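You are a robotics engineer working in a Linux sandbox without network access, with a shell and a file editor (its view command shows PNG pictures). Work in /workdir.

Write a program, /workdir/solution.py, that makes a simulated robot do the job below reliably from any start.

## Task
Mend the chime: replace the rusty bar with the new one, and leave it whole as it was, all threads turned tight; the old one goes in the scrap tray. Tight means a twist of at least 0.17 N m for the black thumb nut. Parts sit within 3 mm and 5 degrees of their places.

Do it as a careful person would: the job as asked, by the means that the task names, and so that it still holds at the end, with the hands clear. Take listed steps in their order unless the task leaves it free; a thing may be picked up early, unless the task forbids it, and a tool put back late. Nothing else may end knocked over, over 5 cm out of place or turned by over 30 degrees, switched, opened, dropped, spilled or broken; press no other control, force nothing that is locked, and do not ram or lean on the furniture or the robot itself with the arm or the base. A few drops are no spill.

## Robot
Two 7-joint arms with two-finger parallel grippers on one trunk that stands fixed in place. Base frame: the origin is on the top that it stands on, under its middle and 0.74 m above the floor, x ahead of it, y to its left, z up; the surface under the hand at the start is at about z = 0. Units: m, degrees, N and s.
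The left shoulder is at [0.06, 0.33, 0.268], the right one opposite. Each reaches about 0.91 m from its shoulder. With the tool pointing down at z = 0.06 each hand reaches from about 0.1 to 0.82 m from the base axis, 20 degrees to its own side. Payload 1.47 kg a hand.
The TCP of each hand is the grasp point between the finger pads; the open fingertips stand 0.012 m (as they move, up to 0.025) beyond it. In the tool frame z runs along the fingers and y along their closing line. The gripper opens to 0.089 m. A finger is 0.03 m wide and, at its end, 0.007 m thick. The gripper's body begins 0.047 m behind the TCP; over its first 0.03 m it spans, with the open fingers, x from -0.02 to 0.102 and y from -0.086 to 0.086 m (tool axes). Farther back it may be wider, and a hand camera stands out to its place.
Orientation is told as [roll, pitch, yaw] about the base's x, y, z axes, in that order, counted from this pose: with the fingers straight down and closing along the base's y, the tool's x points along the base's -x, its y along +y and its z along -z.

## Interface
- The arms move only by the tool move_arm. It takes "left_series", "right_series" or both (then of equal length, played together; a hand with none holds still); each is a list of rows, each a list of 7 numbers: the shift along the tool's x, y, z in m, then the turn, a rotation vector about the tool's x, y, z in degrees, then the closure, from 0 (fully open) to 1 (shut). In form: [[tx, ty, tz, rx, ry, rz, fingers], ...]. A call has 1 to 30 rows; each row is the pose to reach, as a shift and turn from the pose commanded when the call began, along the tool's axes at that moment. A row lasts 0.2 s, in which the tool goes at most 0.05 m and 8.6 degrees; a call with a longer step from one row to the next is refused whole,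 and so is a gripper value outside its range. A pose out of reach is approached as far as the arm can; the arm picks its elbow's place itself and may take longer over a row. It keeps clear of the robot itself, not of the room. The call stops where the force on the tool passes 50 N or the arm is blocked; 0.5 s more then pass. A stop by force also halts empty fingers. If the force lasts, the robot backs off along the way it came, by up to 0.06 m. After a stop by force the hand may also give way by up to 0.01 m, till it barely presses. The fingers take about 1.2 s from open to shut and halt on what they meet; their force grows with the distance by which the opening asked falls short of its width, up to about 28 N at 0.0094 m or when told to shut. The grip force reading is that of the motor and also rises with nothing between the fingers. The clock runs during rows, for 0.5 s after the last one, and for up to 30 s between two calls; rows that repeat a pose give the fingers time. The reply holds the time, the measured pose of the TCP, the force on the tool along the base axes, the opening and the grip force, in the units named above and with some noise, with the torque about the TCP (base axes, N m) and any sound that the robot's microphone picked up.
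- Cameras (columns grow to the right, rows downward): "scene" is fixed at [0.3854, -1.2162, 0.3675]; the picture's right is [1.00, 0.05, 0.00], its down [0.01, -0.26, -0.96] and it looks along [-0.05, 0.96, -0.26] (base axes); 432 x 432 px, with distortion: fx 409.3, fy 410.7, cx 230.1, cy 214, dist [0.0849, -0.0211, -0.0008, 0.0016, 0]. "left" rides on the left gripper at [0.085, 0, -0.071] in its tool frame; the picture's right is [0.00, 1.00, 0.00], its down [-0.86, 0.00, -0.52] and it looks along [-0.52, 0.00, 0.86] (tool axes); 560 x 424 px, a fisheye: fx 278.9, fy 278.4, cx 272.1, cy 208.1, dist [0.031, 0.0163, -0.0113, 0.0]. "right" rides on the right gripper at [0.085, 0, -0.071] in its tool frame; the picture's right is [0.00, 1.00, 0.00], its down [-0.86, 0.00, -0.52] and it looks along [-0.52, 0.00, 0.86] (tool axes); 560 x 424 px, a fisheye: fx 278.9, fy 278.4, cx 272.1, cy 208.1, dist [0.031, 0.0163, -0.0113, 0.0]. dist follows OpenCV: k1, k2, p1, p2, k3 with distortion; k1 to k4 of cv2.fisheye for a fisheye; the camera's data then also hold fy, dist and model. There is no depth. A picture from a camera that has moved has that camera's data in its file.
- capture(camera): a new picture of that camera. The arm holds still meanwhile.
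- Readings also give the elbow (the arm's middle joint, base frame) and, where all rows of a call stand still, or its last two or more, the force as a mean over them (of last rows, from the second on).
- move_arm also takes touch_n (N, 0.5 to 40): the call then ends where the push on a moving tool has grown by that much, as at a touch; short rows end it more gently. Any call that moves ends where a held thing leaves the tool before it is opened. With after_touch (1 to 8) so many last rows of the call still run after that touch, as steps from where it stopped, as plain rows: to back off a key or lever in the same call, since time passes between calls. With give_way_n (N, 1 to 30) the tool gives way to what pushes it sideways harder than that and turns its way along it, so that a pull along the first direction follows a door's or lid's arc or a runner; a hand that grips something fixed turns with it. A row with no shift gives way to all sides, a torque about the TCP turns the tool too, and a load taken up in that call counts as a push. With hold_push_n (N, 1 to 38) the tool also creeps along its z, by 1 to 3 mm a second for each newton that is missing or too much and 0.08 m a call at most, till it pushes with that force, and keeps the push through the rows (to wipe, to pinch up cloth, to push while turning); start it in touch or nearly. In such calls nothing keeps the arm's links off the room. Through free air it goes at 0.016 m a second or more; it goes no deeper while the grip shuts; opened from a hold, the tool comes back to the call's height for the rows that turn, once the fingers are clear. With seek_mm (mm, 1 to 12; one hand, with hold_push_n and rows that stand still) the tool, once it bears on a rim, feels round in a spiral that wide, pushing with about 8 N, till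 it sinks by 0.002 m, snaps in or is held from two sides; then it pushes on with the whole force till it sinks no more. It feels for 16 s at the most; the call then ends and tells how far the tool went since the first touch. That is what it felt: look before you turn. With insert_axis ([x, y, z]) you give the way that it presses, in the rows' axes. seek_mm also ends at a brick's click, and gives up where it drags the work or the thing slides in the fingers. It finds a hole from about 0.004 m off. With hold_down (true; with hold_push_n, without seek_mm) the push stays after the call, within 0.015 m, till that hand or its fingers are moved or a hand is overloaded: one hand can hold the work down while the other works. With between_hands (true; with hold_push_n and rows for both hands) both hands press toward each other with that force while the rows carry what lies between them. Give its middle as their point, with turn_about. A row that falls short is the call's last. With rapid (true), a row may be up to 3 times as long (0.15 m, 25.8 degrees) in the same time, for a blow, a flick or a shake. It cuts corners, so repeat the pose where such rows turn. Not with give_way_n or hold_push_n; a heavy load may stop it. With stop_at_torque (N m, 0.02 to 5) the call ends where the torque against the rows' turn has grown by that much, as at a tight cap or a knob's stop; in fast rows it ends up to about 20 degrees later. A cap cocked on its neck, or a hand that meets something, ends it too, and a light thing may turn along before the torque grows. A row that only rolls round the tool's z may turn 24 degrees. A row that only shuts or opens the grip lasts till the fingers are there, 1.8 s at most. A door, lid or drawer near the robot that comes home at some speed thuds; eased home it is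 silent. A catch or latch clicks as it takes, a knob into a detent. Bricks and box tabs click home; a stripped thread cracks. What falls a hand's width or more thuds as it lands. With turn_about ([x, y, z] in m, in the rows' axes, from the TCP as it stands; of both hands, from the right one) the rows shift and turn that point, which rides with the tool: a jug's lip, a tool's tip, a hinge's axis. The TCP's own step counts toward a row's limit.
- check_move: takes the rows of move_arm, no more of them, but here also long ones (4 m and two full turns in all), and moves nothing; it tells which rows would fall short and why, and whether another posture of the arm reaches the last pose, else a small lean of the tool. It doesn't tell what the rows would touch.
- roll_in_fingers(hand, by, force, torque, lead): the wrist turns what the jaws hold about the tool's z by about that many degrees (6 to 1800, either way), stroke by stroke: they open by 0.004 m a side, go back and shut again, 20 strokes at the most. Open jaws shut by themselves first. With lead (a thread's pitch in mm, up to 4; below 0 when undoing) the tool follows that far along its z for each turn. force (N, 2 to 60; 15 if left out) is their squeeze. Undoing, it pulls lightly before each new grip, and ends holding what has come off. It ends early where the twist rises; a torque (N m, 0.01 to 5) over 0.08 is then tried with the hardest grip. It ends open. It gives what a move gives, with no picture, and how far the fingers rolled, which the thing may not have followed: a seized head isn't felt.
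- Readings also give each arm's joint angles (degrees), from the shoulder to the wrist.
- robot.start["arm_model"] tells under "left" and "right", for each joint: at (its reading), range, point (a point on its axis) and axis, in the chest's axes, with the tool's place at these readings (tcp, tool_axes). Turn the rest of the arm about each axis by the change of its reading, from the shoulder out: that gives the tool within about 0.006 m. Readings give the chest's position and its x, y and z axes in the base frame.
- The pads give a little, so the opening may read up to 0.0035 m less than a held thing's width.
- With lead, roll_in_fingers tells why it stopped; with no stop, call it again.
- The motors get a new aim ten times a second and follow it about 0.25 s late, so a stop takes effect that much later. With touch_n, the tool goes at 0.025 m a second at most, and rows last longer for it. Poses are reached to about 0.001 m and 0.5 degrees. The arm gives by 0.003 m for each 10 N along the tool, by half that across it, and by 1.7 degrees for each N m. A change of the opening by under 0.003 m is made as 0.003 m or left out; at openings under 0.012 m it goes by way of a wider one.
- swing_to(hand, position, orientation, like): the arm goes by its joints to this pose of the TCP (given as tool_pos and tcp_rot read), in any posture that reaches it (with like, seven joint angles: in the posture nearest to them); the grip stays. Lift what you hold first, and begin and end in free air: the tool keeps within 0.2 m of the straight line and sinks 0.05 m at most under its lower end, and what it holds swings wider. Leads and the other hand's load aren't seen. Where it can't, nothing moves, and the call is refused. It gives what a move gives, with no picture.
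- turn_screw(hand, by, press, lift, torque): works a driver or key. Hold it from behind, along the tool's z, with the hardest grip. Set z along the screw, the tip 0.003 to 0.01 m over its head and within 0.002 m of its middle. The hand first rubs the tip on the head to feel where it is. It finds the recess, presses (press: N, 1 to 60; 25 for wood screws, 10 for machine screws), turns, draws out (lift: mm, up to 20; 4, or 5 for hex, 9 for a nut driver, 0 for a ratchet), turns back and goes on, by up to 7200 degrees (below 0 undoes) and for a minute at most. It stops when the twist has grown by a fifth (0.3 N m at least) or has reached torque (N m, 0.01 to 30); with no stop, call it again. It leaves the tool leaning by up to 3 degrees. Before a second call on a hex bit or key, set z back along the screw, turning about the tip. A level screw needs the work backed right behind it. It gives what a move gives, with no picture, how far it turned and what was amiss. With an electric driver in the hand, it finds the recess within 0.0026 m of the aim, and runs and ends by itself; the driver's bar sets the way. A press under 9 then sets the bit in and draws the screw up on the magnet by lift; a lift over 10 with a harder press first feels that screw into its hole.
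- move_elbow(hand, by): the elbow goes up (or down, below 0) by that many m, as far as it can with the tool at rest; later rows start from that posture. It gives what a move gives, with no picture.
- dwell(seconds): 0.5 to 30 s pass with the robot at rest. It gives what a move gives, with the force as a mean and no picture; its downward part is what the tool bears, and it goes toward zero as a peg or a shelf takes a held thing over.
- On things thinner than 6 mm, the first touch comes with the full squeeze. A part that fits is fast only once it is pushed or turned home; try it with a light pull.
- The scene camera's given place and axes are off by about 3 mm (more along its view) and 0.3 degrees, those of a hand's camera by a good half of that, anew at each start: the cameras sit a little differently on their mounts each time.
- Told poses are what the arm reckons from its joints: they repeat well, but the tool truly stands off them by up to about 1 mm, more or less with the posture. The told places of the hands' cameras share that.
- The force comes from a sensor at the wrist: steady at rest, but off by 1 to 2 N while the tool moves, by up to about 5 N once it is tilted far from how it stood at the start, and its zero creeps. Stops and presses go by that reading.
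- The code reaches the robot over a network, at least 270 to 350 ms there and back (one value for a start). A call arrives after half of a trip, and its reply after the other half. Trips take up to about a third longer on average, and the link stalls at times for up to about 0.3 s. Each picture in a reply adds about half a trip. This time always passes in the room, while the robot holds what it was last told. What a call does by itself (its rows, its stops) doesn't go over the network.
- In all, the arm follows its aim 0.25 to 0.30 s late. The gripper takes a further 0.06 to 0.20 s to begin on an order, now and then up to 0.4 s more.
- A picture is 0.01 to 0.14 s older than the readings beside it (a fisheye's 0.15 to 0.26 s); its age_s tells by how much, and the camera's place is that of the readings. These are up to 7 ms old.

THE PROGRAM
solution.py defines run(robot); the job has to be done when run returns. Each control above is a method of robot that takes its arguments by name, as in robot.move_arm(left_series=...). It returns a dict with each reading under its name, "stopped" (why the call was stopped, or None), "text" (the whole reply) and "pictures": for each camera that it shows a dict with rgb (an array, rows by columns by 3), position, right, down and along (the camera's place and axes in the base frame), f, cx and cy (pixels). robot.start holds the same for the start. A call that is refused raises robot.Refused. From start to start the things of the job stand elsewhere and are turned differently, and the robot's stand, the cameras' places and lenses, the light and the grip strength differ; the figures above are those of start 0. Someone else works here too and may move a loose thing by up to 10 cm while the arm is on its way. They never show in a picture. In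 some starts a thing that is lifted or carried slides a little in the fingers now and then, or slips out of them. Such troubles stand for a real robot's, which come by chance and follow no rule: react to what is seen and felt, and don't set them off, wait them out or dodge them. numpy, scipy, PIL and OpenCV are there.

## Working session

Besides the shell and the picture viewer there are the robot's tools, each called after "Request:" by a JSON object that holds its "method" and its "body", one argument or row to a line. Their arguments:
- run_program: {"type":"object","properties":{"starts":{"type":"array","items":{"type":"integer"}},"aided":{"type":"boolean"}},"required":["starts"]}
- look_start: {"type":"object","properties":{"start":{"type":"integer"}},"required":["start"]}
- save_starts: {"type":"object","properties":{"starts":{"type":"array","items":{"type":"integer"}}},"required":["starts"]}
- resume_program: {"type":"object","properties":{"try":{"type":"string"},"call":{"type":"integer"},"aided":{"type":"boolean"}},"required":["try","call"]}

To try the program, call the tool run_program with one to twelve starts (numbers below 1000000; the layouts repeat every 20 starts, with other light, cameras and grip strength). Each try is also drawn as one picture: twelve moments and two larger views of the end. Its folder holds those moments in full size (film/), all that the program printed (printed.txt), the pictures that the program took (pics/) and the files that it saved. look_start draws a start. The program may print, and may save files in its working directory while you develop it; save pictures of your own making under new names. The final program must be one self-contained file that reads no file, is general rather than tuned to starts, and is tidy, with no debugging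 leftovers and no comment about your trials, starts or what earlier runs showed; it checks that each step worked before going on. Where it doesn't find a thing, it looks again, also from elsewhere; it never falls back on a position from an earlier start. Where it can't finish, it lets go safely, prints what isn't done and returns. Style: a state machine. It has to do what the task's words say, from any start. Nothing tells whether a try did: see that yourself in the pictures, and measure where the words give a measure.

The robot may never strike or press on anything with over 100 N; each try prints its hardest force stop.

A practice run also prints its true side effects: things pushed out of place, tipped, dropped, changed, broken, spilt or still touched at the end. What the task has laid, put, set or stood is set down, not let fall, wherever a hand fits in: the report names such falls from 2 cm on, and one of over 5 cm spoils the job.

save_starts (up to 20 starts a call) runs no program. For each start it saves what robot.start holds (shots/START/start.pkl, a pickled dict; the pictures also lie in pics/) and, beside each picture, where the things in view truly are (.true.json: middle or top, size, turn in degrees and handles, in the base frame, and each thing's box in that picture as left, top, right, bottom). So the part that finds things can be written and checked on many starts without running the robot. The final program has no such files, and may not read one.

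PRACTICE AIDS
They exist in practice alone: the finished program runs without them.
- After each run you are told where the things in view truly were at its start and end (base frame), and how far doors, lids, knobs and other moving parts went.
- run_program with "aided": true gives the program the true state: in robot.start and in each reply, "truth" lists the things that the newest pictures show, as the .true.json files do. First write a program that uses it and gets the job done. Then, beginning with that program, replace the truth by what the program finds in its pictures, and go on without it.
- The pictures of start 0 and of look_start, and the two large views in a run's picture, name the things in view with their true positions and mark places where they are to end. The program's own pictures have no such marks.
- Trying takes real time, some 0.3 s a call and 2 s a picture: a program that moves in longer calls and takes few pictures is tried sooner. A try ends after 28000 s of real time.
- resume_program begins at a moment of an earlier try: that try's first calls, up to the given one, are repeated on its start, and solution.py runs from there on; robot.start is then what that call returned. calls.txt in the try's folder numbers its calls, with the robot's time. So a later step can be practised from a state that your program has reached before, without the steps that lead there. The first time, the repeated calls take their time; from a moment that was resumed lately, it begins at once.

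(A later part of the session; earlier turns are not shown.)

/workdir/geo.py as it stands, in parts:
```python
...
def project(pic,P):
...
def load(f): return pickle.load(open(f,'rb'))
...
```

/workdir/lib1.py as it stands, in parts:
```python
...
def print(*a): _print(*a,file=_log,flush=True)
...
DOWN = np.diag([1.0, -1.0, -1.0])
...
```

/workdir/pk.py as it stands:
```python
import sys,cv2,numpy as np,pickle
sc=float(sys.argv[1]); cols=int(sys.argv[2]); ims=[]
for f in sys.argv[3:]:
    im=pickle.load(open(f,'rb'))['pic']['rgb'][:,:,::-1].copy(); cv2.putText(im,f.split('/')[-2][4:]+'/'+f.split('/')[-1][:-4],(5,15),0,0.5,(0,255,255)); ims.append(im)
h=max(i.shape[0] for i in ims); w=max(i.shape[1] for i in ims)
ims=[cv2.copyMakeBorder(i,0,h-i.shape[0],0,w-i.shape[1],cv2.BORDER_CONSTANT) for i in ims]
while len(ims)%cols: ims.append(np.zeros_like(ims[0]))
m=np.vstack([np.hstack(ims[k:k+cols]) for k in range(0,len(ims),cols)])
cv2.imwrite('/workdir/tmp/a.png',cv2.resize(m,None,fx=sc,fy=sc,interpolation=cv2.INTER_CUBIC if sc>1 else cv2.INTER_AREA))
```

```bash
cd /workdir
python pk.py 0.9 3 runs/023_start{1,2,3,4,19}/*_nopen.pkl 2>/dev/null; python - <<'E'
import glob,os
fs=[sorted(glob.glob(f'/workdir/runs/023_start{s}/*_nopen.pkl'))[i] for s,i in ((1,0),(2,1),(3,2),(4,0),(19,1))]+['/workdir/runs/024_start14/000_flipped.pkl']
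os.system('python /workdir/pk.py 0.9 3 '+' '.join(fs))
E
```

```text
(no output)
```

View /workdir/tmp/a.png

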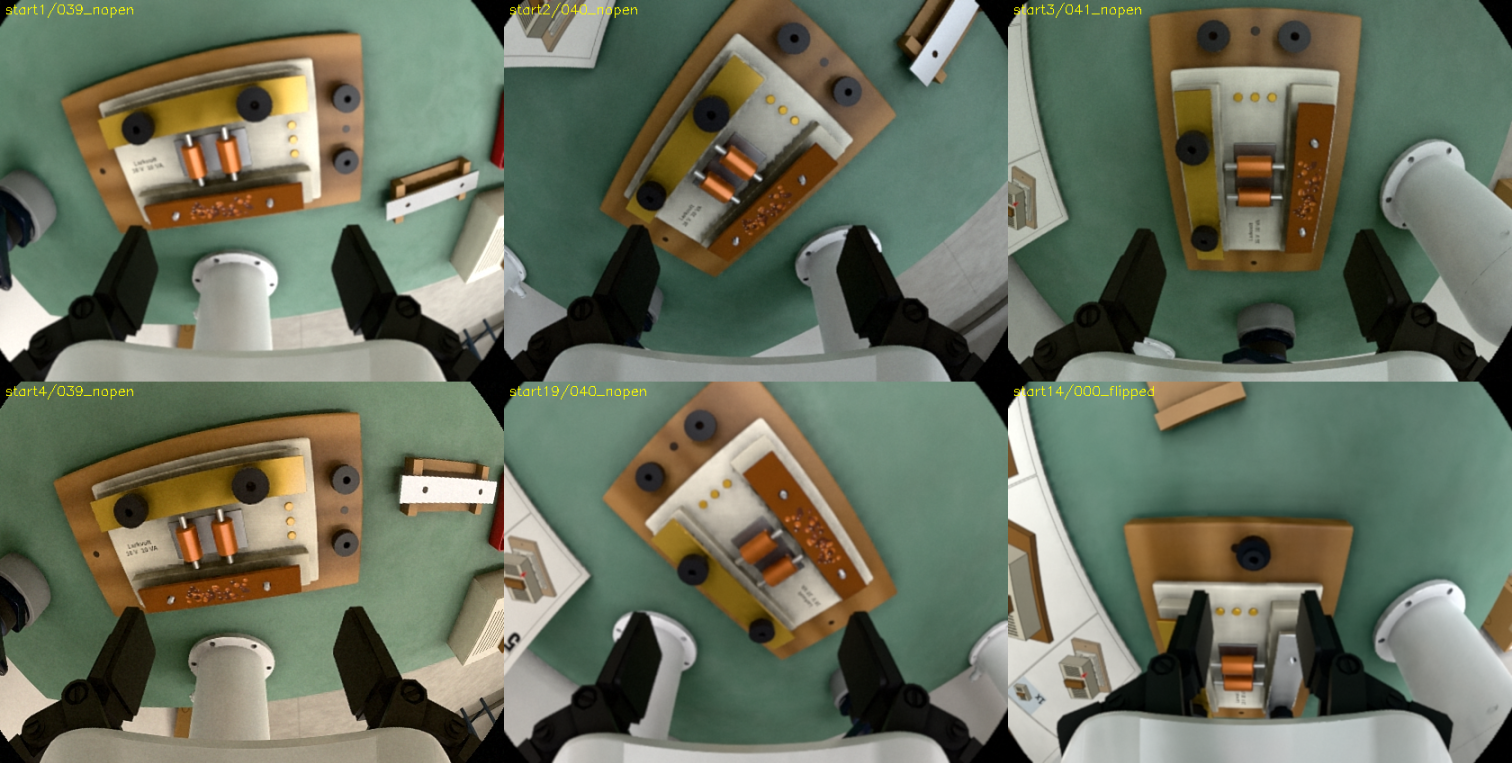

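```bash
cd /workdir; python - <<'E'
import pickle,glob,numpy as np,cv2
from geo import *
ims=[]
for f in ['runs/024_start14/000_flipped.pkl','runs/024_start14/001_held.pkl','runs/024_start14/003_held.pkl']+sorted(glob.glob('runs/023_start14/*loosenut*.pkl'))[:4:1][1:4]+sorted(glob.glob('runs/023_start4/*loosenut*.pkl'))[1:4]+sorted(glob.glob('runs/023_start3/*nutheld*.pkl'))[6:9]:
    d=load(f); p=np.array(d['read'][d['arm']+'_tool_pos']); t=min([t for t in d['truth'] if 'nut' in t['name']],key=lambda t:np.linalg.norm(t['centre']-p))
    x,y=project(d['pic'],[t['centre']])[0].astype(int); im=d['pic']['rgb'][y-45:y+45,x-45:x+45,::-1]
    im=(255*(im/255.)**0.5).astype(np.uint8); ims.append(cv2.resize(im,None,fx=2.8,fy=2.8,interpolation=cv2.INTER_CUBIC))
cv2.imwrite('tmp/a.png',np.vstack([np.hstack(ims[:6]),np.hstack(ims[6:12])]))
E
```

```text
(no output)
```

View /workdir/tmp/a.png

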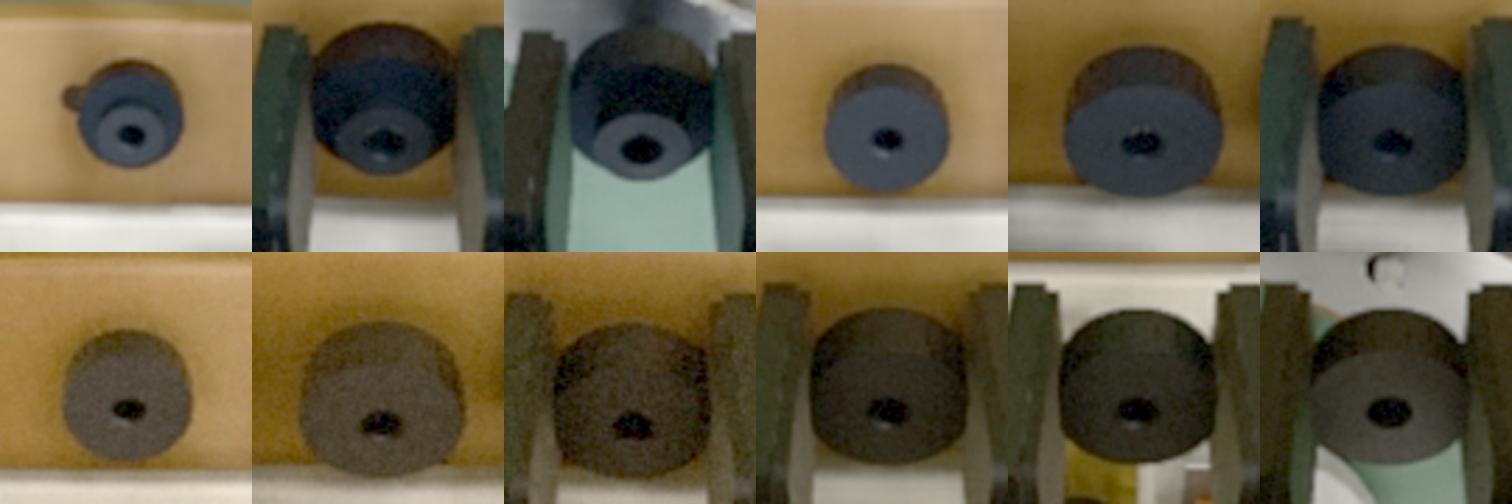

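```bash
cd /workdir; cat > col.py <<'E'
import pickle,glob,numpy as np,cv2
from geo import *
def rot(y): a=np.radians(y); return np.array([[np.cos(a),-np.sin(a),0],[np.sin(a),np.cos(a),0],[0,0,1]])
pts={'table':('door chime base',[(0,.11,0),(.17,.06,0),(.05,.105,0)]),'ledge':('door chime base',[(.14,.07,.018),(.14,-.07,.018),(.11,.07,.018)]),
'chassis':('door chime base',[(.055,0,.024),(.088,0,.024)]),'brass':('brass tone bar',[(0,0,.002),(.015,0,.002),(.075,0,.002)]),'rust':('rusty bar',[(.065,0,.002),(.06,.008,.002)]),
'new':('new bar',[(.065,0,.002),(.02,0,.002),(-.02,0,.002)]),'tray':('scrap tray',[(.03,.03,-.009),(-.03,-.03,-.009)]),'cover':('chime cover',[(.097,0,.021),(.026,.03,.021),(-.026,.03,.021)]),'handle':('chime cover',[(0,0,.039),(0,.03,.039)]),
'nut':('black thumb nut',[(.008,0,.008),(-.008,0,.008),(0,.008,.008)]),'card':('card rest',[(0,.024,-.006),(0,-.024,-.006)]),'copper':('door chime base',[(.0135,0,.048)])}
tags={'table':'nopen','ledge':'nopen','chassis':'nopen','brass':'nopen','rust':'nopen','new':'new','tray':'tray','cover':'cover3','handle':'cover3','nut':'nopen','card':'new','copper':'nopen'}
def gref(rgb):
    f=cv2.blur(rgb,(5,5))[::4,::4].reshape(-1,3).astype(float)+2; a=np.log(f[:,0]/f[:,1]); b=np.log(f[:,2]/f[:,1]); m=(a<-.15)&(b<0.05)&(f[:,1]>40); return np.median(f[m],0)
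runs=sorted(glob.glob('runs/023_*'))+['runs/017_start0','runs/017_start16']
for k,(name,P) in pts.items():
    row=[]
    for r in runs:
        vals=[]
        for f in sorted(glob.glob(f'{r}/*_{tags[k]}.pkl' if k not in('new','card') else f'{r}/*_new.pkl'))[-1:] or sorted(glob.glob(f'{r}/*_newbar.pkl'))[-1:]:
            d=load(f); ts=[t for t in d['truth'] if t['name']==name and 'centre' in t]
            for t in ts:
                c=np.array(t['centre']); 
                if name=='door chime base': c[2]=0
                q=project(d['pic'],c+np.array(P)@rot(t['yaw']).T); im=cv2.blur(d['pic']['rgb'],(3,3)).astype(float)+2; g=gref(d['pic']['rgb'])
                vals+=[im[int(y),int(x)]/(g if k!='table' else 1) for x,y in q if 0<x<560 and 0<y<424]
        v=np.median(vals,0); row.append('%5.2f %5.2f %5.2f'%(np.log(v[0]/v[1]),np.log(v[2]/v[1]),np.log(v.mean())))
    print('%-8s'%k,' |'.join(row))
for s in range(20):
    S=load(f'shots/{s}/start.pkl'); print(s,[(np.log(g[[0,2]]/g[1]).round(2).tolist(),int(g[1])) for g in (gref(S['pictures'][c]['rgb']) for c in ('left','right'))],end='; ')
E
python col.py
```

```text
table    -0.31 -0.20  4.39 |-0.39 -0.17  4.35 |-0.29 -0.18  4.48 |-0.43 -0.20  4.12 |-0.38 -0.25  4.16 |-0.25 -0.31  4.41 |-0.35 -0.31  4.14 |-0.38 -0.36  4.13
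ledge     0.62 -0.41  0.03 | 0.65 -0.39  0.35 | 0.59 -0.43 -0.02 | 0.68 -0.48  0.10 | 0.63 -0.51  0.03 | 0.60 -0.47  0.03 | 0.64 -0.53  0.11 | 0.64 -0.46  0.18
chassis   0.30  0.08  0.68 | 0.34  0.08  0.91 | 0.28  0.06  0.65 | 0.35  0.10  0.81 | 0.32  0.10  0.72 | 0.28  0.11  0.71 | 0.32  0.11  0.79 | 0.33  0.11  0.82
brass     0.52 -1.20 -0.16 | 0.56 -1.13  0.05 | 0.50 -1.26 -0.26 | 0.58 -1.35 -0.03 | 0.53 -1.27 -0.08 | 0.50 -1.24 -0.11 | 0.54 -1.36 -0.06 | 0.54 -1.26 -0.01
rust      0.94 -1.65 -0.49 | 0.99 -1.69 -0.28 | 0.91 -1.64 -0.50 | 0.99 -1.85 -0.37 | 0.94 -1.85 -0.42 | 0.92 -1.73 -0.45 | 0.97 -1.94 -0.40 | 0.95 -1.86 -0.33
new       0.27  0.12  0.28 | 0.29  0.14  0.38 | 0.27  0.12  0.19 | 0.29  0.13  0.32 | 0.27  0.12  0.29 | 0.26  0.14  0.25 | 0.29  0.12  0.15 | 0.29  0.13  0.15
tray      1.53  0.20 -0.21 | 1.62  0.27 -0.18 | 1.35  0.21 -0.02 | 1.79  0.29 -0.19 | 1.62  0.16 -0.21 | 1.51  0.13 -0.19 | 1.68  0.17 -0.27 | 1.67  0.15 -0.28
cover     0.32  0.06  0.12 | 0.34  0.05  0.16 | 0.31  0.05  0.22 | 0.33  0.06  0.18 | 0.35  0.09  0.26 | 0.34  0.08  0.28 | 0.34  0.09  0.27 | 0.37  0.07  0.16
handle    0.62 -0.49 -0.15 | 0.65 -0.48 -0.07 | 0.60 -0.47 -0.13 | 0.66 -0.52 -0.11 | 0.65 -0.57 -0.09 | 0.65 -0.60 -0.06 | 0.67 -0.62 -0.09 | 0.68 -0.65 -0.11
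nut       0.27  0.21 -0.95 | 0.23  0.27 -0.67 | 0.28  0.23 -1.00 | 0.34  0.30 -1.06 | 0.27  0.11 -1.04 | 0.33  0.11 -0.85 | 0.34  0.17 -1.00 | 0.32  0.15 -0.90
card      0.52 -0.31 -0.12 | 0.58 -0.29 -0.04 | 0.53 -0.28 -0.07 | 0.59 -0.36 -0.09 | 0.56 -0.43 -0.18 | 0.52 -0.34 -0.11 | 0.56 -0.40 -0.17 | 0.56 -0.35 -0.15
copper    0.95 -1.09 -0.37 | 1.04 -1.14 -0.30 | 0.92 -1.20 -0.36 | 1.01 -1.19 -0.21 | 0.93 -1.21 -0.27 | 0.91 -0.99 -0.40 | 0.98 -1.17 -0.34 | 0.95 -1.08 -0.20
0 [([-0.28, -0.22], 95), ([-0.24, -0.19], 137)]; 1 [([-0.28, -0.16], 110), ([-0.24, -0.14], 145)]; 2 [([-0.25, -0.16], 108), ([-0.31, -0.12], 117)]; 3 [([-0.21, -0.22], 117), ([-0.29, -0.16], 139)]; 4 [([-0.19, -0.26], 109), ([-0.19, -0.22], 147)]; 5 [([-0.21, -0.2], 151), ([-0.23, -0.22], 129)]; 6 [([-0.33, -0.09], 106), ([-0.32, -0.12], 121)]; 7 [([-0.21, -0.2], 137), ([-0.16, -0.32], 110)]; 8 [([-0.27, -0.16], 120), ([-0.31, -0.15], 125)]; 9 [([-0.2, -0.25], 118), ([-0.18, -0.21], 149)]; 10 [([-0.23, -0.14], 139), ([-0.27, -0.15], 133)]; 11 [([-0.25, -0.17], 125), ([-0.24, -0.15], 130)]; 12 [([-0.23, -0.19], 139), ([-0.25, -0.15], 147)]; 13 [([-0.25, -0.18], 119), ([-0.21, -0.2], 127)]; 14 [([-0.25, -0.1], 128), ([-0.27, -0.11], 159)]; 15 [([-0.23, -0.15], 132), ([-0.25, -0.14], 143)]; 16 [([-0.28, -0.22], 98), ([-0.21, -0.2], 137)]; 17 [([-0.23, -0.15], 129), ([-0.27, -0.11], 140)]; 18 [([-0.22, -0.15], 135), ([-0.25, -0.15], 140)]; 19 [([-0.22, -0.12], 138), ([-0.19, -0.13], 175)]; 
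```

```bash
cd /workdir && ls && cat lib1.py
```

```text
__pycache__
a2.py
aided1.py
col.py
geo.py
kin.py
lib0.py
lib1.py
mk.sh
mont.py
p1.py
p10.py
p2.py
p3.py
p4.py
p5.py
p6.py
p7.py
p8.py
p9.py
pics
pk.py
q1.py
q2.py
q3.py
q4.py
q5.py
runs
short.py
shots
solution.py
start0
tmp
import math, pickle, traceback
import numpy as np
from scipy.spatial.transform import Rotation
_log=open('log.txt','w'); _print=print
def print(*a): _print(*a,file=_log,flush=True)
np.set_printoptions(precision=4,suppress=True)
UP = np.array([0.0, 0.0, 1.0])
def wrap(a): return (a + 180.0) % 360.0 - 180.0
def bearing(v): return math.degrees(math.atan2(v[1], v[0]))
def turn(deg): return Rotation.from_euler("z", deg, degrees=True).as_matrix()
DOWN = np.diag([1.0, -1.0, -1.0])
def attitude(heading, lean=0.0):
    return Rotation.from_euler("yz", [lean, heading], degrees=True).as_matrix() @ DOWN
SHOTS=[]; LIVE={}
class Arm:
    def __init__(self, robot, name):
        self.robot, self.name = robot, name; LIVE[name]=self
        self.shoulder = np.array([0.06,0.33 if name=='left' else -0.33,0])
        self.reply = robot.start; self.closure = 0.0; self.sense=1 if name=='left' else -1
        self.resync()
    def read(self, key): return self.reply[f"{self.name}_{key}"]
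    def measured(self):
        r = Rotation.from_euler("xyz", self.read("tcp_rot"), degrees=True).as_matrix()
        return np.array(self.read("tool_pos"), float), r @ np.diag([-1.0, 1.0, -1.0])
    def resync(self): self.p, self.R = self.measured()
    @property
    def heading(self): return bearing(self.R[:, 0])
    @property
    def lean(self): return math.degrees(math.asin(-self.R[2, 0]))
    def show(s,tag=''):
        ex=[l[:120] for l in s.reply['text'].split('\n') if not l.startswith(('left_','right_','clock','chest')) and 'joints allow' not in l]
        print(tag,s.name[0],s.reply['clock'],s.read('tool_pos'),s.read('tcp_rot'),'F',s.read('ft_force'),'Mz',s.read('moment')[2],'w',s.read('grip_width'),s.read('grasp_force'),'J',[int(x) for x in s.read('joint angles')],*ex)
    def play(self, poses, **opt):
        while poses:
            rows = []
            for p, R, closure in poses[:30]:
                spin = Rotation.from_matrix(self.R.T @ R).as_rotvec(degrees=True)
                if np.linalg.norm(spin) > 160: break
                rows.append([float(x) for x in (*self.R.T @ (p - self.p), *spin, closure)])
            self.reply = self.robot.move_arm(**{f"{self.name}_series": rows}, **opt)
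            self.closure = rows[-1][6]
            short = "out of reach" in self.reply["text"]
            if short: self.show("   !")
            if short or 'leant on' in self.reply['text'] or 'left the tool' in self.reply['text']: self.show('TROUBLE'); self.snap('trouble'); raise RuntimeError('trouble')
            if short or self.reply["stopped"] or "hold_push_n" in opt:
                self.resync(); return not (short or self.reply["stopped"])
            self.p, self.R = poses[len(rows) - 1][:2]
            poses = poses[len(rows):]
        return True
    def go(self, p=None, heading=None, lean=0.0, width=None, step=0.035, rest=0, **opt):
        p = self.p if p is None else np.asarray(p, float)
        heading = self.heading if heading is None else heading
        closure = self.closure if width is None else 1 - width / 0.089
        b0, b1 = bearing(self.p - self.shoulder), bearing(p - self.shoulder)
        j7 = self.read('joint angles')[6] * self.sense
        rest_ = j7 - wrap(b1 - b0); spin = wrap(heading - self.heading + rest_) - rest_
        h0, l0 = self.heading, self.lean
        n = max(1, math.ceil(max(np.linalg.norm(p - self.p) / step, math.hypot(spin, lean - l0) / 7.5)))
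        poses = [(self.p + (p - self.p) * k, attitude(h0 + spin * k, l0 + (lean - l0) * k), closure) for k in np.arange(1, n + 1) / n]
        return self.play(poses + poses[-1:] * rest, **opt)
    def shift(self, d, **opt): return self.go(self.p + d, lean=self.lean, **opt)
    def fingers(self, width): return self.play([(self.p, self.R, 1 - width / 0.089)])
    def snap(self, tag, cam=None):
        r = self.robot.capture(camera=cam or self.name)
        self.last = r
        pickle.dump(dict(pic=r['pictures'][cam or self.name], truth=r.get('truth'), arm=self.name, read={k:v for k,v in self.reply.items() if k not in('pictures','truth','arm_model')}), open(f'{len(SHOTS):03d}_{tag}.pkl','wb')); SHOTS.append(tag)
        return r
    def roll(self, **kw):
        self.reply = self.robot.roll_in_fingers(hand=self.name, **kw); self.resync()
        self.closure = 1.0 if self.read('grasp_force')>5 else 1 - self.read('grip_width') / 0.089
        self.show('roll'); return self.reply['stopped']
    def swing(self, p, heading, like):
        rot = Rotation.from_matrix(attitude(heading) @ np.diag([-1.0, 1.0, -1.0])).as_euler('xyz', degrees=True)
        self.reply = self.robot.swing_to(hand=self.name, position=[float(x) for x in p], orientation=[float(x) for x in rot], like=[float(x) for x in like]); self.resync(); self.show('swing')
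LAST={}
def T(r,name,near=None):
    ts=[t for t in r['truth'] if t['name']==name and 'centre' in t]
    if near is not None and ts: return min(ts,key=lambda t:np.linalg.norm(np.array(t['centre'])-near))
    if ts: LAST[name]=ts[0]
    return LAST[name]
def run(robot):
    try: job(robot)
    except Exception: print(traceback.format_exc()); _print(traceback.format_exc()[-30:])
```

```bash
cd /workdir && cat a2.py && cat geo.py pk.py short.py
```

```text
def job(robot):
    arms=[Arm(robot,'left'),Arm(robot,'right')]
    for n in ('door chime base','new bar','scrap tray','chime cover'):
        try: T(robot.start,n)
        except KeyError: pass
    for a in arms:
        a.go([*a.p[:2],max(0.33,a.p[2])])
    for a in arms:
        a.go(heading=bearing(a.p-a.shoulder)); r=a.snap('survey')
        for n in ('door chime base','new bar','scrap tray','chime cover'):
            try: T(r,n)
            except KeyError: pass
    b=LAST['door chime base']; c=np.array([*b['centre'][:2],0.]); yaw=b['yaw']
    near,far=sorted(arms,key=lambda a:np.linalg.norm(a.shoulder-c))
    U=turn(yaw)[:,0]; V=turn(yaw)[:,1]; s=np.sign((far.shoulder-near.shoulder)@V); W=s*V
    def P(u,w,z): return c+U*u+W*w+UP*z
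    def Hd(phi): return yaw+s*phi
    def upd(r):
        nonlocal c,yaw,U,V,W
        b=T(r,'door chime base'); c=np.array([*b['centre'][:2],0.]); yaw=b['yaw']; U=turn(yaw)[:,0]; V=turn(yaw)[:,1]; W=s*V
    def held(a,tag,name):
        r=a.snap(tag); p,R=a.measured(); t=T(r,name,p); d=R.T@(np.array(t['centre'])-p)
        print('   held',a.reply['clock'],name,d,'yaw',round(wrap(t['yaw']-a.heading),1),'tilt',t['tilt'],'w',a.read('grip_width')); return t
    def take(a,name,guess,dh,dz,width,top,tag,nut=False):
        for k in range(4):
            r=a.snap(tag); t=T(r,name,guess); g=np.array(t['centre']); h=a.heading if nut else a.heading+(t['yaw']+dh-a.heading+90)%180-90
            a.go([*g[:2],max(a.p[2],g[2]+dz+top)],h,width=width); a.go([*g[:2],g[2]+dz+top],h,rest=1); a.snap(tag)
            ok=a.go([*g[:2],g[2]+dz],step=0.005,touch_n=4); t=T(a.snap(tag+'low'),name,guess); d=np.array(t['centre'])-g
            if np.linalg.norm(d)>0.003 or not ok:
                print('MOVED',name,a.reply['clock'],d,ok,a.p[2]-g[2]-dz); guess=np.array(t['centre']); a.shift(UP*0.06); continue
            a.fingers(0); a.show('took '+name); return held(a,tag+'held',name)
        raise RuntimeError('take')
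    def rest(): far.go([*far.p[:2],0.33]); far.go(far.shoulder+U*0.3+UP*0.35,Hd(0),width=0.089)
    def park():
        near.go([*near.p[:2],0.3]); d=P(0.445,-0.21,0)-near.shoulder; d/=np.linalg.norm(d); b=bearing(d); p=near.shoulder+d*0.475+UP*0.36
        near.go(p,b,width=0.089); j=b*np.sign(-near.shoulder[1]); near.swing(p,b,[-140,0,j+140,90,0,90,0]); return p,b,j
    def unpark(pk): near.swing(pk[0],pk[1],[pk[2],0,0,90,0,90,0])
    near.go(P(0.42,-s*0.12,0.33),Hd(0)); near.snap('nearA'); near.go(P(0.25,-s*0.03,0.33),Hd(0)); near.snap('nearA'); near.go(P(0.24,0,0.2),Hd(0),width=0); near.snap('nearB')
    far.go(P(-0.02,0.02,0.33),Hd(90)); far.snap('cover0')
    far.go(P(0,0,0.19),Hd(40),rest=1); far.snap('cover1'); far.go(P(0,0,0.19),Hd(130),rest=1); far.snap('cover2'); far.go(P(0,0,0.17),Hd(90),width=0.07,rest=1); upd(far.snap('cover3'))
    hold=P(0.139,0,0.047)
    near.go(hold+U*0.04+UP*0.06,Hd(0),25); near.go(hold+UP*0.008,lean=25); near.shift(-UP*0.016,step=0.002,touch_n=3); near.shift(-UP*0.004,rest=2); near.show('holding')
    take(far,'chime cover',c,s*90,0.0465,0.07,0.04,'cover'); f=[]
    for i in range(10):
        far.shift(UP*0.003,rest=2); f.append(far.read('ft_force')[2])
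        if 'pop' in far.reply['text']: break
    print('pull',f); held(far,'popped','chime cover')
    far.shift(-UP*0.02,step=0.0015,touch_n=2.5); held(far,'loose','chime cover'); far.fingers(0.07); far.shift(UP*0.06); far.snap('loose'); rest()
    near.shift(UP*0.03+U*0.01); near.go(P(0.16,0,0.19),Hd(0),width=0.07); near.go(P(0.0,0,0.19),Hd(90)); near.show()
    take(near,'chime cover',c,s*90,0.0465,0.07,0.04,'ncover')
    near.go([*near.p[:2],0.172],step=0.015); held(near,'coverheld','chime cover')
    gate=P(0.29,-s*0.02,0.172); spot=P(0.47,-s*0.21,0.135)
    near.go(gate,step=0.02); held(near,'coverheld','chime cover'); near.go(spot,step=0.02); t=held(near,'coverheld','chime cover')
    near.shift(-UP*(t['foot_top_z'][0]-0.008),step=0.015); near.shift(-UP*0.02,step=0.002,touch_n=2.5); near.fingers(0.07); near.shift(UP*0.1); near.snap('coverdown')
    pk=park()
    far.go(P(0,0,0.33),Hd(90)); far.go(P(0,0,0.2))
    for phi in (130,75,20): far.go(P(0,0,0.17),Hd(phi),rest=1); r=far.snap('open')
    upd(r); rb=T(r,'rusty bar'); wr=np.sign((rb['centre']-c)@W)*0.046; print('rusty side v',wr*s)
    rests={1:(0.125,-0.03),-1:(0.125,0.032)}
    for k in (1,-1):
        far.go(P(k*0.0455,wr,0.115),Hd(60),width=0.04,rest=1); r=far.snap('overnut'); n=np.array(T(r,'black thumb nut',P(k*0.0455,wr,0.06))['centre'])
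        far.go([*n[:2],0.081],rest=1)
        for i in range(6):
            st=far.roll(by=-1800,lead=-1.0)
            if st: break
        held(far,'nutheld','black thumb nut')
        far.go([*far.p[:2],0.105],step=0.01); held(far,'nutheld','black thumb nut')
        far.go(P(0.125,wr,0.105),Hd(0),step=0.02); far.go(P(*rests[k],0.075),step=0.02); t=held(far,'nutheld','black thumb nut')
        far.shift(-UP*(t['centre'][2]-0.032),step=0.015); far.shift(-UP*0.016,step=0.0015,touch_n=2.5); far.fingers(0.04); far.go(P(*rests[k],0.115)); far.snap('nutdown')
    far.go(P(0,0,0.17),Hd(75),width=0.089); upd(far.snap('nonuts')); rest(); unpark(pk)
    t=LAST['scrap tray']; tc=np.array([*t['centre'][:2],0]); near.go(tc+UP*0.3,Hd(0)); near.go(tc+UP*0.2); near.snap('tray')
    gate=P(0.18,-s*0.02,0.17)
    near.go(gate,Hd(0)); near.go(P(0.03,0,0.17),Hd(80),rest=1); near.snap('nopen'); near.go(P(0.03,0,0.17),Hd(40),rest=1); near.snap('nopen'); near.go(P(0.03,0,0.17),Hd(0),rest=1); upd(near.snap('nopen'))
    take(near,'rusty bar',c,0,0.0165,0.037,0.04,'old')
    near.shift(UP*0.015,step=0.003); near.go([*near.p[:2],0.1],step=0.015); held(near,'oldheld','rusty bar')
    near.go(P(0.22,-s*0.03,0.1),step=0.02); held(near,'oldheld','rusty bar')
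    near.go(tc+UP*0.07,step=0.02); r=near.snap('overtray'); t=T(r,'scrap tray'); print('tray moved',np.array(t['centre'][:2])-tc[:2]); tc=np.array([*t['centre'][:2],0]); near.go(tc+UP*0.07,near.heading+(t['yaw']-near.heading+90)%180-90,step=0.02); held(near,'oldheld','rusty bar')
    near.go(tc+UP*0.038,step=0.02); near.shift(-UP*0.015,step=0.0015,touch_n=3); near.fingers(0.045); near.go(tc+UP*0.17); r=near.snap('olddown')
    t=T(r,'new bar'); near.go([*t['centre'][:2],0.17],Hd(0),width=0.06,rest=1)
    take(near,'new bar',c,0,0.0165,0.05,0.05,'new')
    near.go([*near.p[:2],0.1],step=0.015); held(near,'newheld','new bar')
    near.go(P(0.2,wr,0.1),Hd(0),step=0.02); held(near,'newheld','new bar')
    near.go(P(0,wr,0.1),step=0.02,rest=1); t=held(near,'newheld','new bar'); upd(near.last)
    near.go(near.measured()[0]+(P(0,wr,0.068)-t['centre']),step=0.01,rest=1); t=held(near,'newheld','new bar')
    near.go(near.measured()[0]+(P(0,wr,0)-t['centre'])*[1,1,0],rest=1); t=held(near,'newheld','new bar')
    near.shift(-UP*0.022,step=0.0015,touch_n=3); t=held(near,'newheld','new bar'); near.fingers(0.037); near.go([*near.p[:2],0.125]); r=near.snap('newdown'); print(P(0,wr,0),T(r,'new bar'))
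    near.go(gate,width=0.089); pk=park()
    far.go(P(0,0,0.33),Hd(75)); far.go(P(0,0,0.17),rest=1); upd(far.snap('withnew'))
    def snug(k,w,limit):
        far.go(P(k*0.0455,w,0.115),Hd(0)+15,width=0.04,rest=1); r=far.snap('overnut'); t=T(r,'black thumb nut',P(k*0.0455,w,0.06)); y0=t['yaw']-T(r,'door chime base')['yaw']
        far.go([*t['centre'][:2],0.081],rest=1); far.fingers(0); m=[]
        for i in range(limit):
            far.play([(far.p,attitude(far.heading-3),1.0)]); m.append(far.read('moment')[2])
            if len(m)>=4 and np.mean(m[-4:])>=0.24: break
        far.fingers(0.04); far.go([*far.p[:2],0.115]); r=far.snap('snug'); print('snug',m,wrap(T(r,'black thumb nut',far.p)['yaw']-T(r,'door chime base')['yaw']-y0)); upd(r)
    for k in (-1,1):
        far.go(P(*rests[k],0.115),Hd(0),width=0.045,rest=1)
        take(far,'black thumb nut',P(*rests[k],0.026),0,0.0185,0.045,0.04,'loosenut',True)
        far.go([*far.p[:2],0.105],step=0.015); held(far,'nutheld','black thumb nut')
        far.go(P(0.125,wr,0.105),step=0.02); far.go(P(k*0.0455,wr,0.105),Hd(60)+60,step=0.02,rest=1); t=held(far,'nutheld','black thumb nut'); upd(far.last)
        far.go(far.measured()[0]+(P(k*0.0455,wr,0.075)-t['centre']),rest=1); t=held(far,'nutheld','black thumb nut')
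        far.shift(-UP*0.015,step=0.0007,touch_n=2.5); t=held(far,'nutheld','black thumb nut'); print('   on',t['centre'],P(k*0.0455,wr,0),T(far.last,'door chime base')['centre']-c); h=far.heading
        far.play([(far.p,attitude(h-12*i),1.0) for i in range(1,11)],hold_push_n=4); t=held(far,'nutheld','black thumb nut'); upd(far.last)
        print('   started',t['centre'],P(k*0.0455,wr,0))
        if np.hypot(*(t['centre']-P(k*0.0455,wr,0))[:2])>0.003: raise RuntimeError('missed stud')
        far.fingers(0.036); far.go([*t['centre'][:2],0.086],Hd(60))
        for i in range(5):
            if far.roll(by=1800,lead=1.0,torque=0.25): break
        far.go([*far.p[:2],0.115]); upd(far.snap('tight')); snug(k,wr,30)
    for k in (1,-1): snug(k,-wr,9)
    far.go(P(0,0,0.17),Hd(90),width=0.089,rest=1); upd(far.snap('done')); rest(); unpark(pk)
    near.go([*spot[:2],0.2],Hd(90),width=0.07)
    take(near,'chime cover',c,s*90,0.0465,0.07,0.04,'coveraside')
    near.go([*near.p[:2],0.135],step=0.015); held(near,'coverheld','chime cover')
    near.go(P(0.29,-s*0.02,0.172),Hd(90),step=0.02); held(near,'coverheld','chime cover'); near.go(P(0,0,0.172),Hd(90),step=0.02,rest=1); t=held(near,'coverheld','chime cover')
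    near.go(near.measured()[0]+(c-t['centre'])*[1,1,0],near.heading+wrap(yaw-t['yaw']),rest=1); t=held(near,'coverheld','chime cover')
    near.shift(-UP*(t['foot_top_z'][0]-0.035),step=0.005,touch_n=4); t=held(near,'coverheld','chime cover')
    near.shift(-UP*0.025,step=0.002,touch_n=4); print(held(near,'coverheld','chime cover'))
    for f in (10,16,22,28,34):
        near.play([(near.p,near.R,1.0)]*8,hold_push_n=f); near.show(f'press{f}')
        if 'snap' in near.reply['text']: break
    near.fingers(0.07); near.go(P(0,0,0.19),width=0.089); r=near.snap('end'); print('END',T(r,'chime cover'),T(r,'door chime base')); near.go(P(0.2,0,0.25),Hd(0))
def run(robot):
    try: job(robot)
    except Exception:
        print(traceback.format_exc()[-400:]); _print('stopped')
        for n in ('left','right'):
            a=LIVE[n]
            if a.p[2]<0.25 and a.read('grip_width')<0.003:
                a.closure=0; a.resync(); a.go([*a.p[:2],0.17]); r=a.snap('drop'); print([(t['name'],t['centre'],t['yaw'],t['tilt']) for t in r['truth'] if 'centre' in t and t['name'] in('new bar','rusty bar','chime cover','black thumb nut')])
import numpy as np, cv2, pickle, json
def project(pic,P):
    P=np.asarray(P,float); d=P-pic['position']
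    x=d@pic['right']; y=d@pic['down']; z=d@pic['along']; k=pic['dist']
    if pic['model']=='fisheye':
        r=np.hypot(x,y)+1e-12; t=np.arctan2(r,z); t2=t*t
        s=t*(1+t2*(k[0]+t2*(k[1]+t2*(k[2]+t2*k[3]))))/r
        a,b=x*s,y*s; bad=t>1.35
    else:
        bad=z<0.05; z=np.maximum(z,0.05); x=x/z;y=y/z; r2=x*x+y*y; s=1+r2*(k[0]+r2*(k[1]+r2*k[4])); bad=bad|(r2>1.2)
        a=x*s+2*k[2]*x*y+k[3]*(r2+2*x*x); b=y*s+k[2]*(r2+2*y*y)+2*k[3]*x*y
    out=np.stack([a*pic['f']+pic['cx'],b*pic['fy']+pic['cy']],-1); out[bad]=-1e3
    return out
def ortho(pic,c,yaw,z,ur,vr,res):
    a=np.radians(yaw); U=np.array([np.cos(a),np.sin(a),0]); V=np.array([-U[1],U[0],0])
    us=np.arange(ur[0],ur[1],res); vs=np.arange(vr[1],vr[0],-res)
    P=np.array([c[0],c[1],z])+us[None,:,None]*U+vs[:,None,None]*V
    q=project(pic,P).astype(np.float32)
    return cv2.remap(pic['rgb'],q[...,0],q[...,1],cv2.INTER_CUBIC)
def things(i):
    th={}
    for c in ['scene','right','left']:
        for t in json.load(open(f'/workdir/shots/{i}/pics/000_{c}.true.json'))['things']:
            if 'centre' in t: th[t['name']]=t
    return th
def load(f): return pickle.load(open(f,'rb'))
def gridded(pic,c,yaw,z,ur,vr,res,step=0.02):
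    o=ortho(pic,c,yaw,z,ur,vr,res)[:,:,::-1].copy()
    o=(255*(o/255.)**0.7).astype(np.uint8)
    for g in np.arange(-0.3,0.31,step):
        x=int(round((g-ur[0])/res)); y=int(round((vr[1]-g)/res))
        cv2.line(o,(x,0),(x,8),(0,255,255)); cv2.putText(o,str(int(round(g*1000))),(x-10,20),0,0.35,(0,255,255))
        cv2.line(o,(0,y),(8,y),(0,255,255)); cv2.putText(o,str(int(round(g*1000))),(10,y+4),0,0.35,(0,255,255))
        for h in np.arange(-0.3,0.31,step): cv2.circle(o,(x,int(round((vr[1]-h)/res))),1,(255,255,0),-1)
    return o
import sys,cv2,numpy as np,pickle
sc=float(sys.argv[1]); cols=int(sys.argv[2]); ims=[]
for f in sys.argv[3:]:
    im=pickle.load(open(f,'rb'))['pic']['rgb'][:,:,::-1].copy(); cv2.putText(im,f.split('/')[-2][4:]+'/'+f.split('/')[-1][:-4],(5,15),0,0.5,(0,255,255)); ims.append(im)
h=max(i.shape[0] for i in ims); w=max(i.shape[1] for i in ims)
ims=[cv2.copyMakeBorder(i,0,h-i.shape[0],0,w-i.shape[1],cv2.BORDER_CONSTANT) for i in ims]
while len(ims)%cols: ims.append(np.zeros_like(ims[0]))
m=np.vstack([np.hstack(ims[k:k+cols]) for k in range(0,len(ims),cols)])
cv2.imwrite('/workdir/tmp/a.png',cv2.resize(m,None,fx=sc,fy=sc,interpolation=cv2.INTER_CUBIC if sc>1 else cv2.INTER_AREA))
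import sys,re
for l in open(sys.argv[1]):
    l=l.rstrip()
    if l.startswith(('left_','right_','clock','chest','  File','    ~','      nearF')): continue
    l=re.sub(r"; the commanded pose.*","",l); l=l.replace('the force on the tool changed by as much as was asked','TOUCH').replace('black thumb nut','nut')
    l=re.sub(r"'size': \[[^\]]*\], ","",l); l=l.replace("'name': ","").replace("'centre': ","").replace("'foot_top_z'","z").replace(', ',' ').replace("'","")
    l=re.sub(r"\(.* hand\): ","",l); l=re.sub(r'(?<=[\[ -])0\.','.',l)
    print(l[:int(sys.argv[2]) if len(sys.argv)>2 else 220])
```

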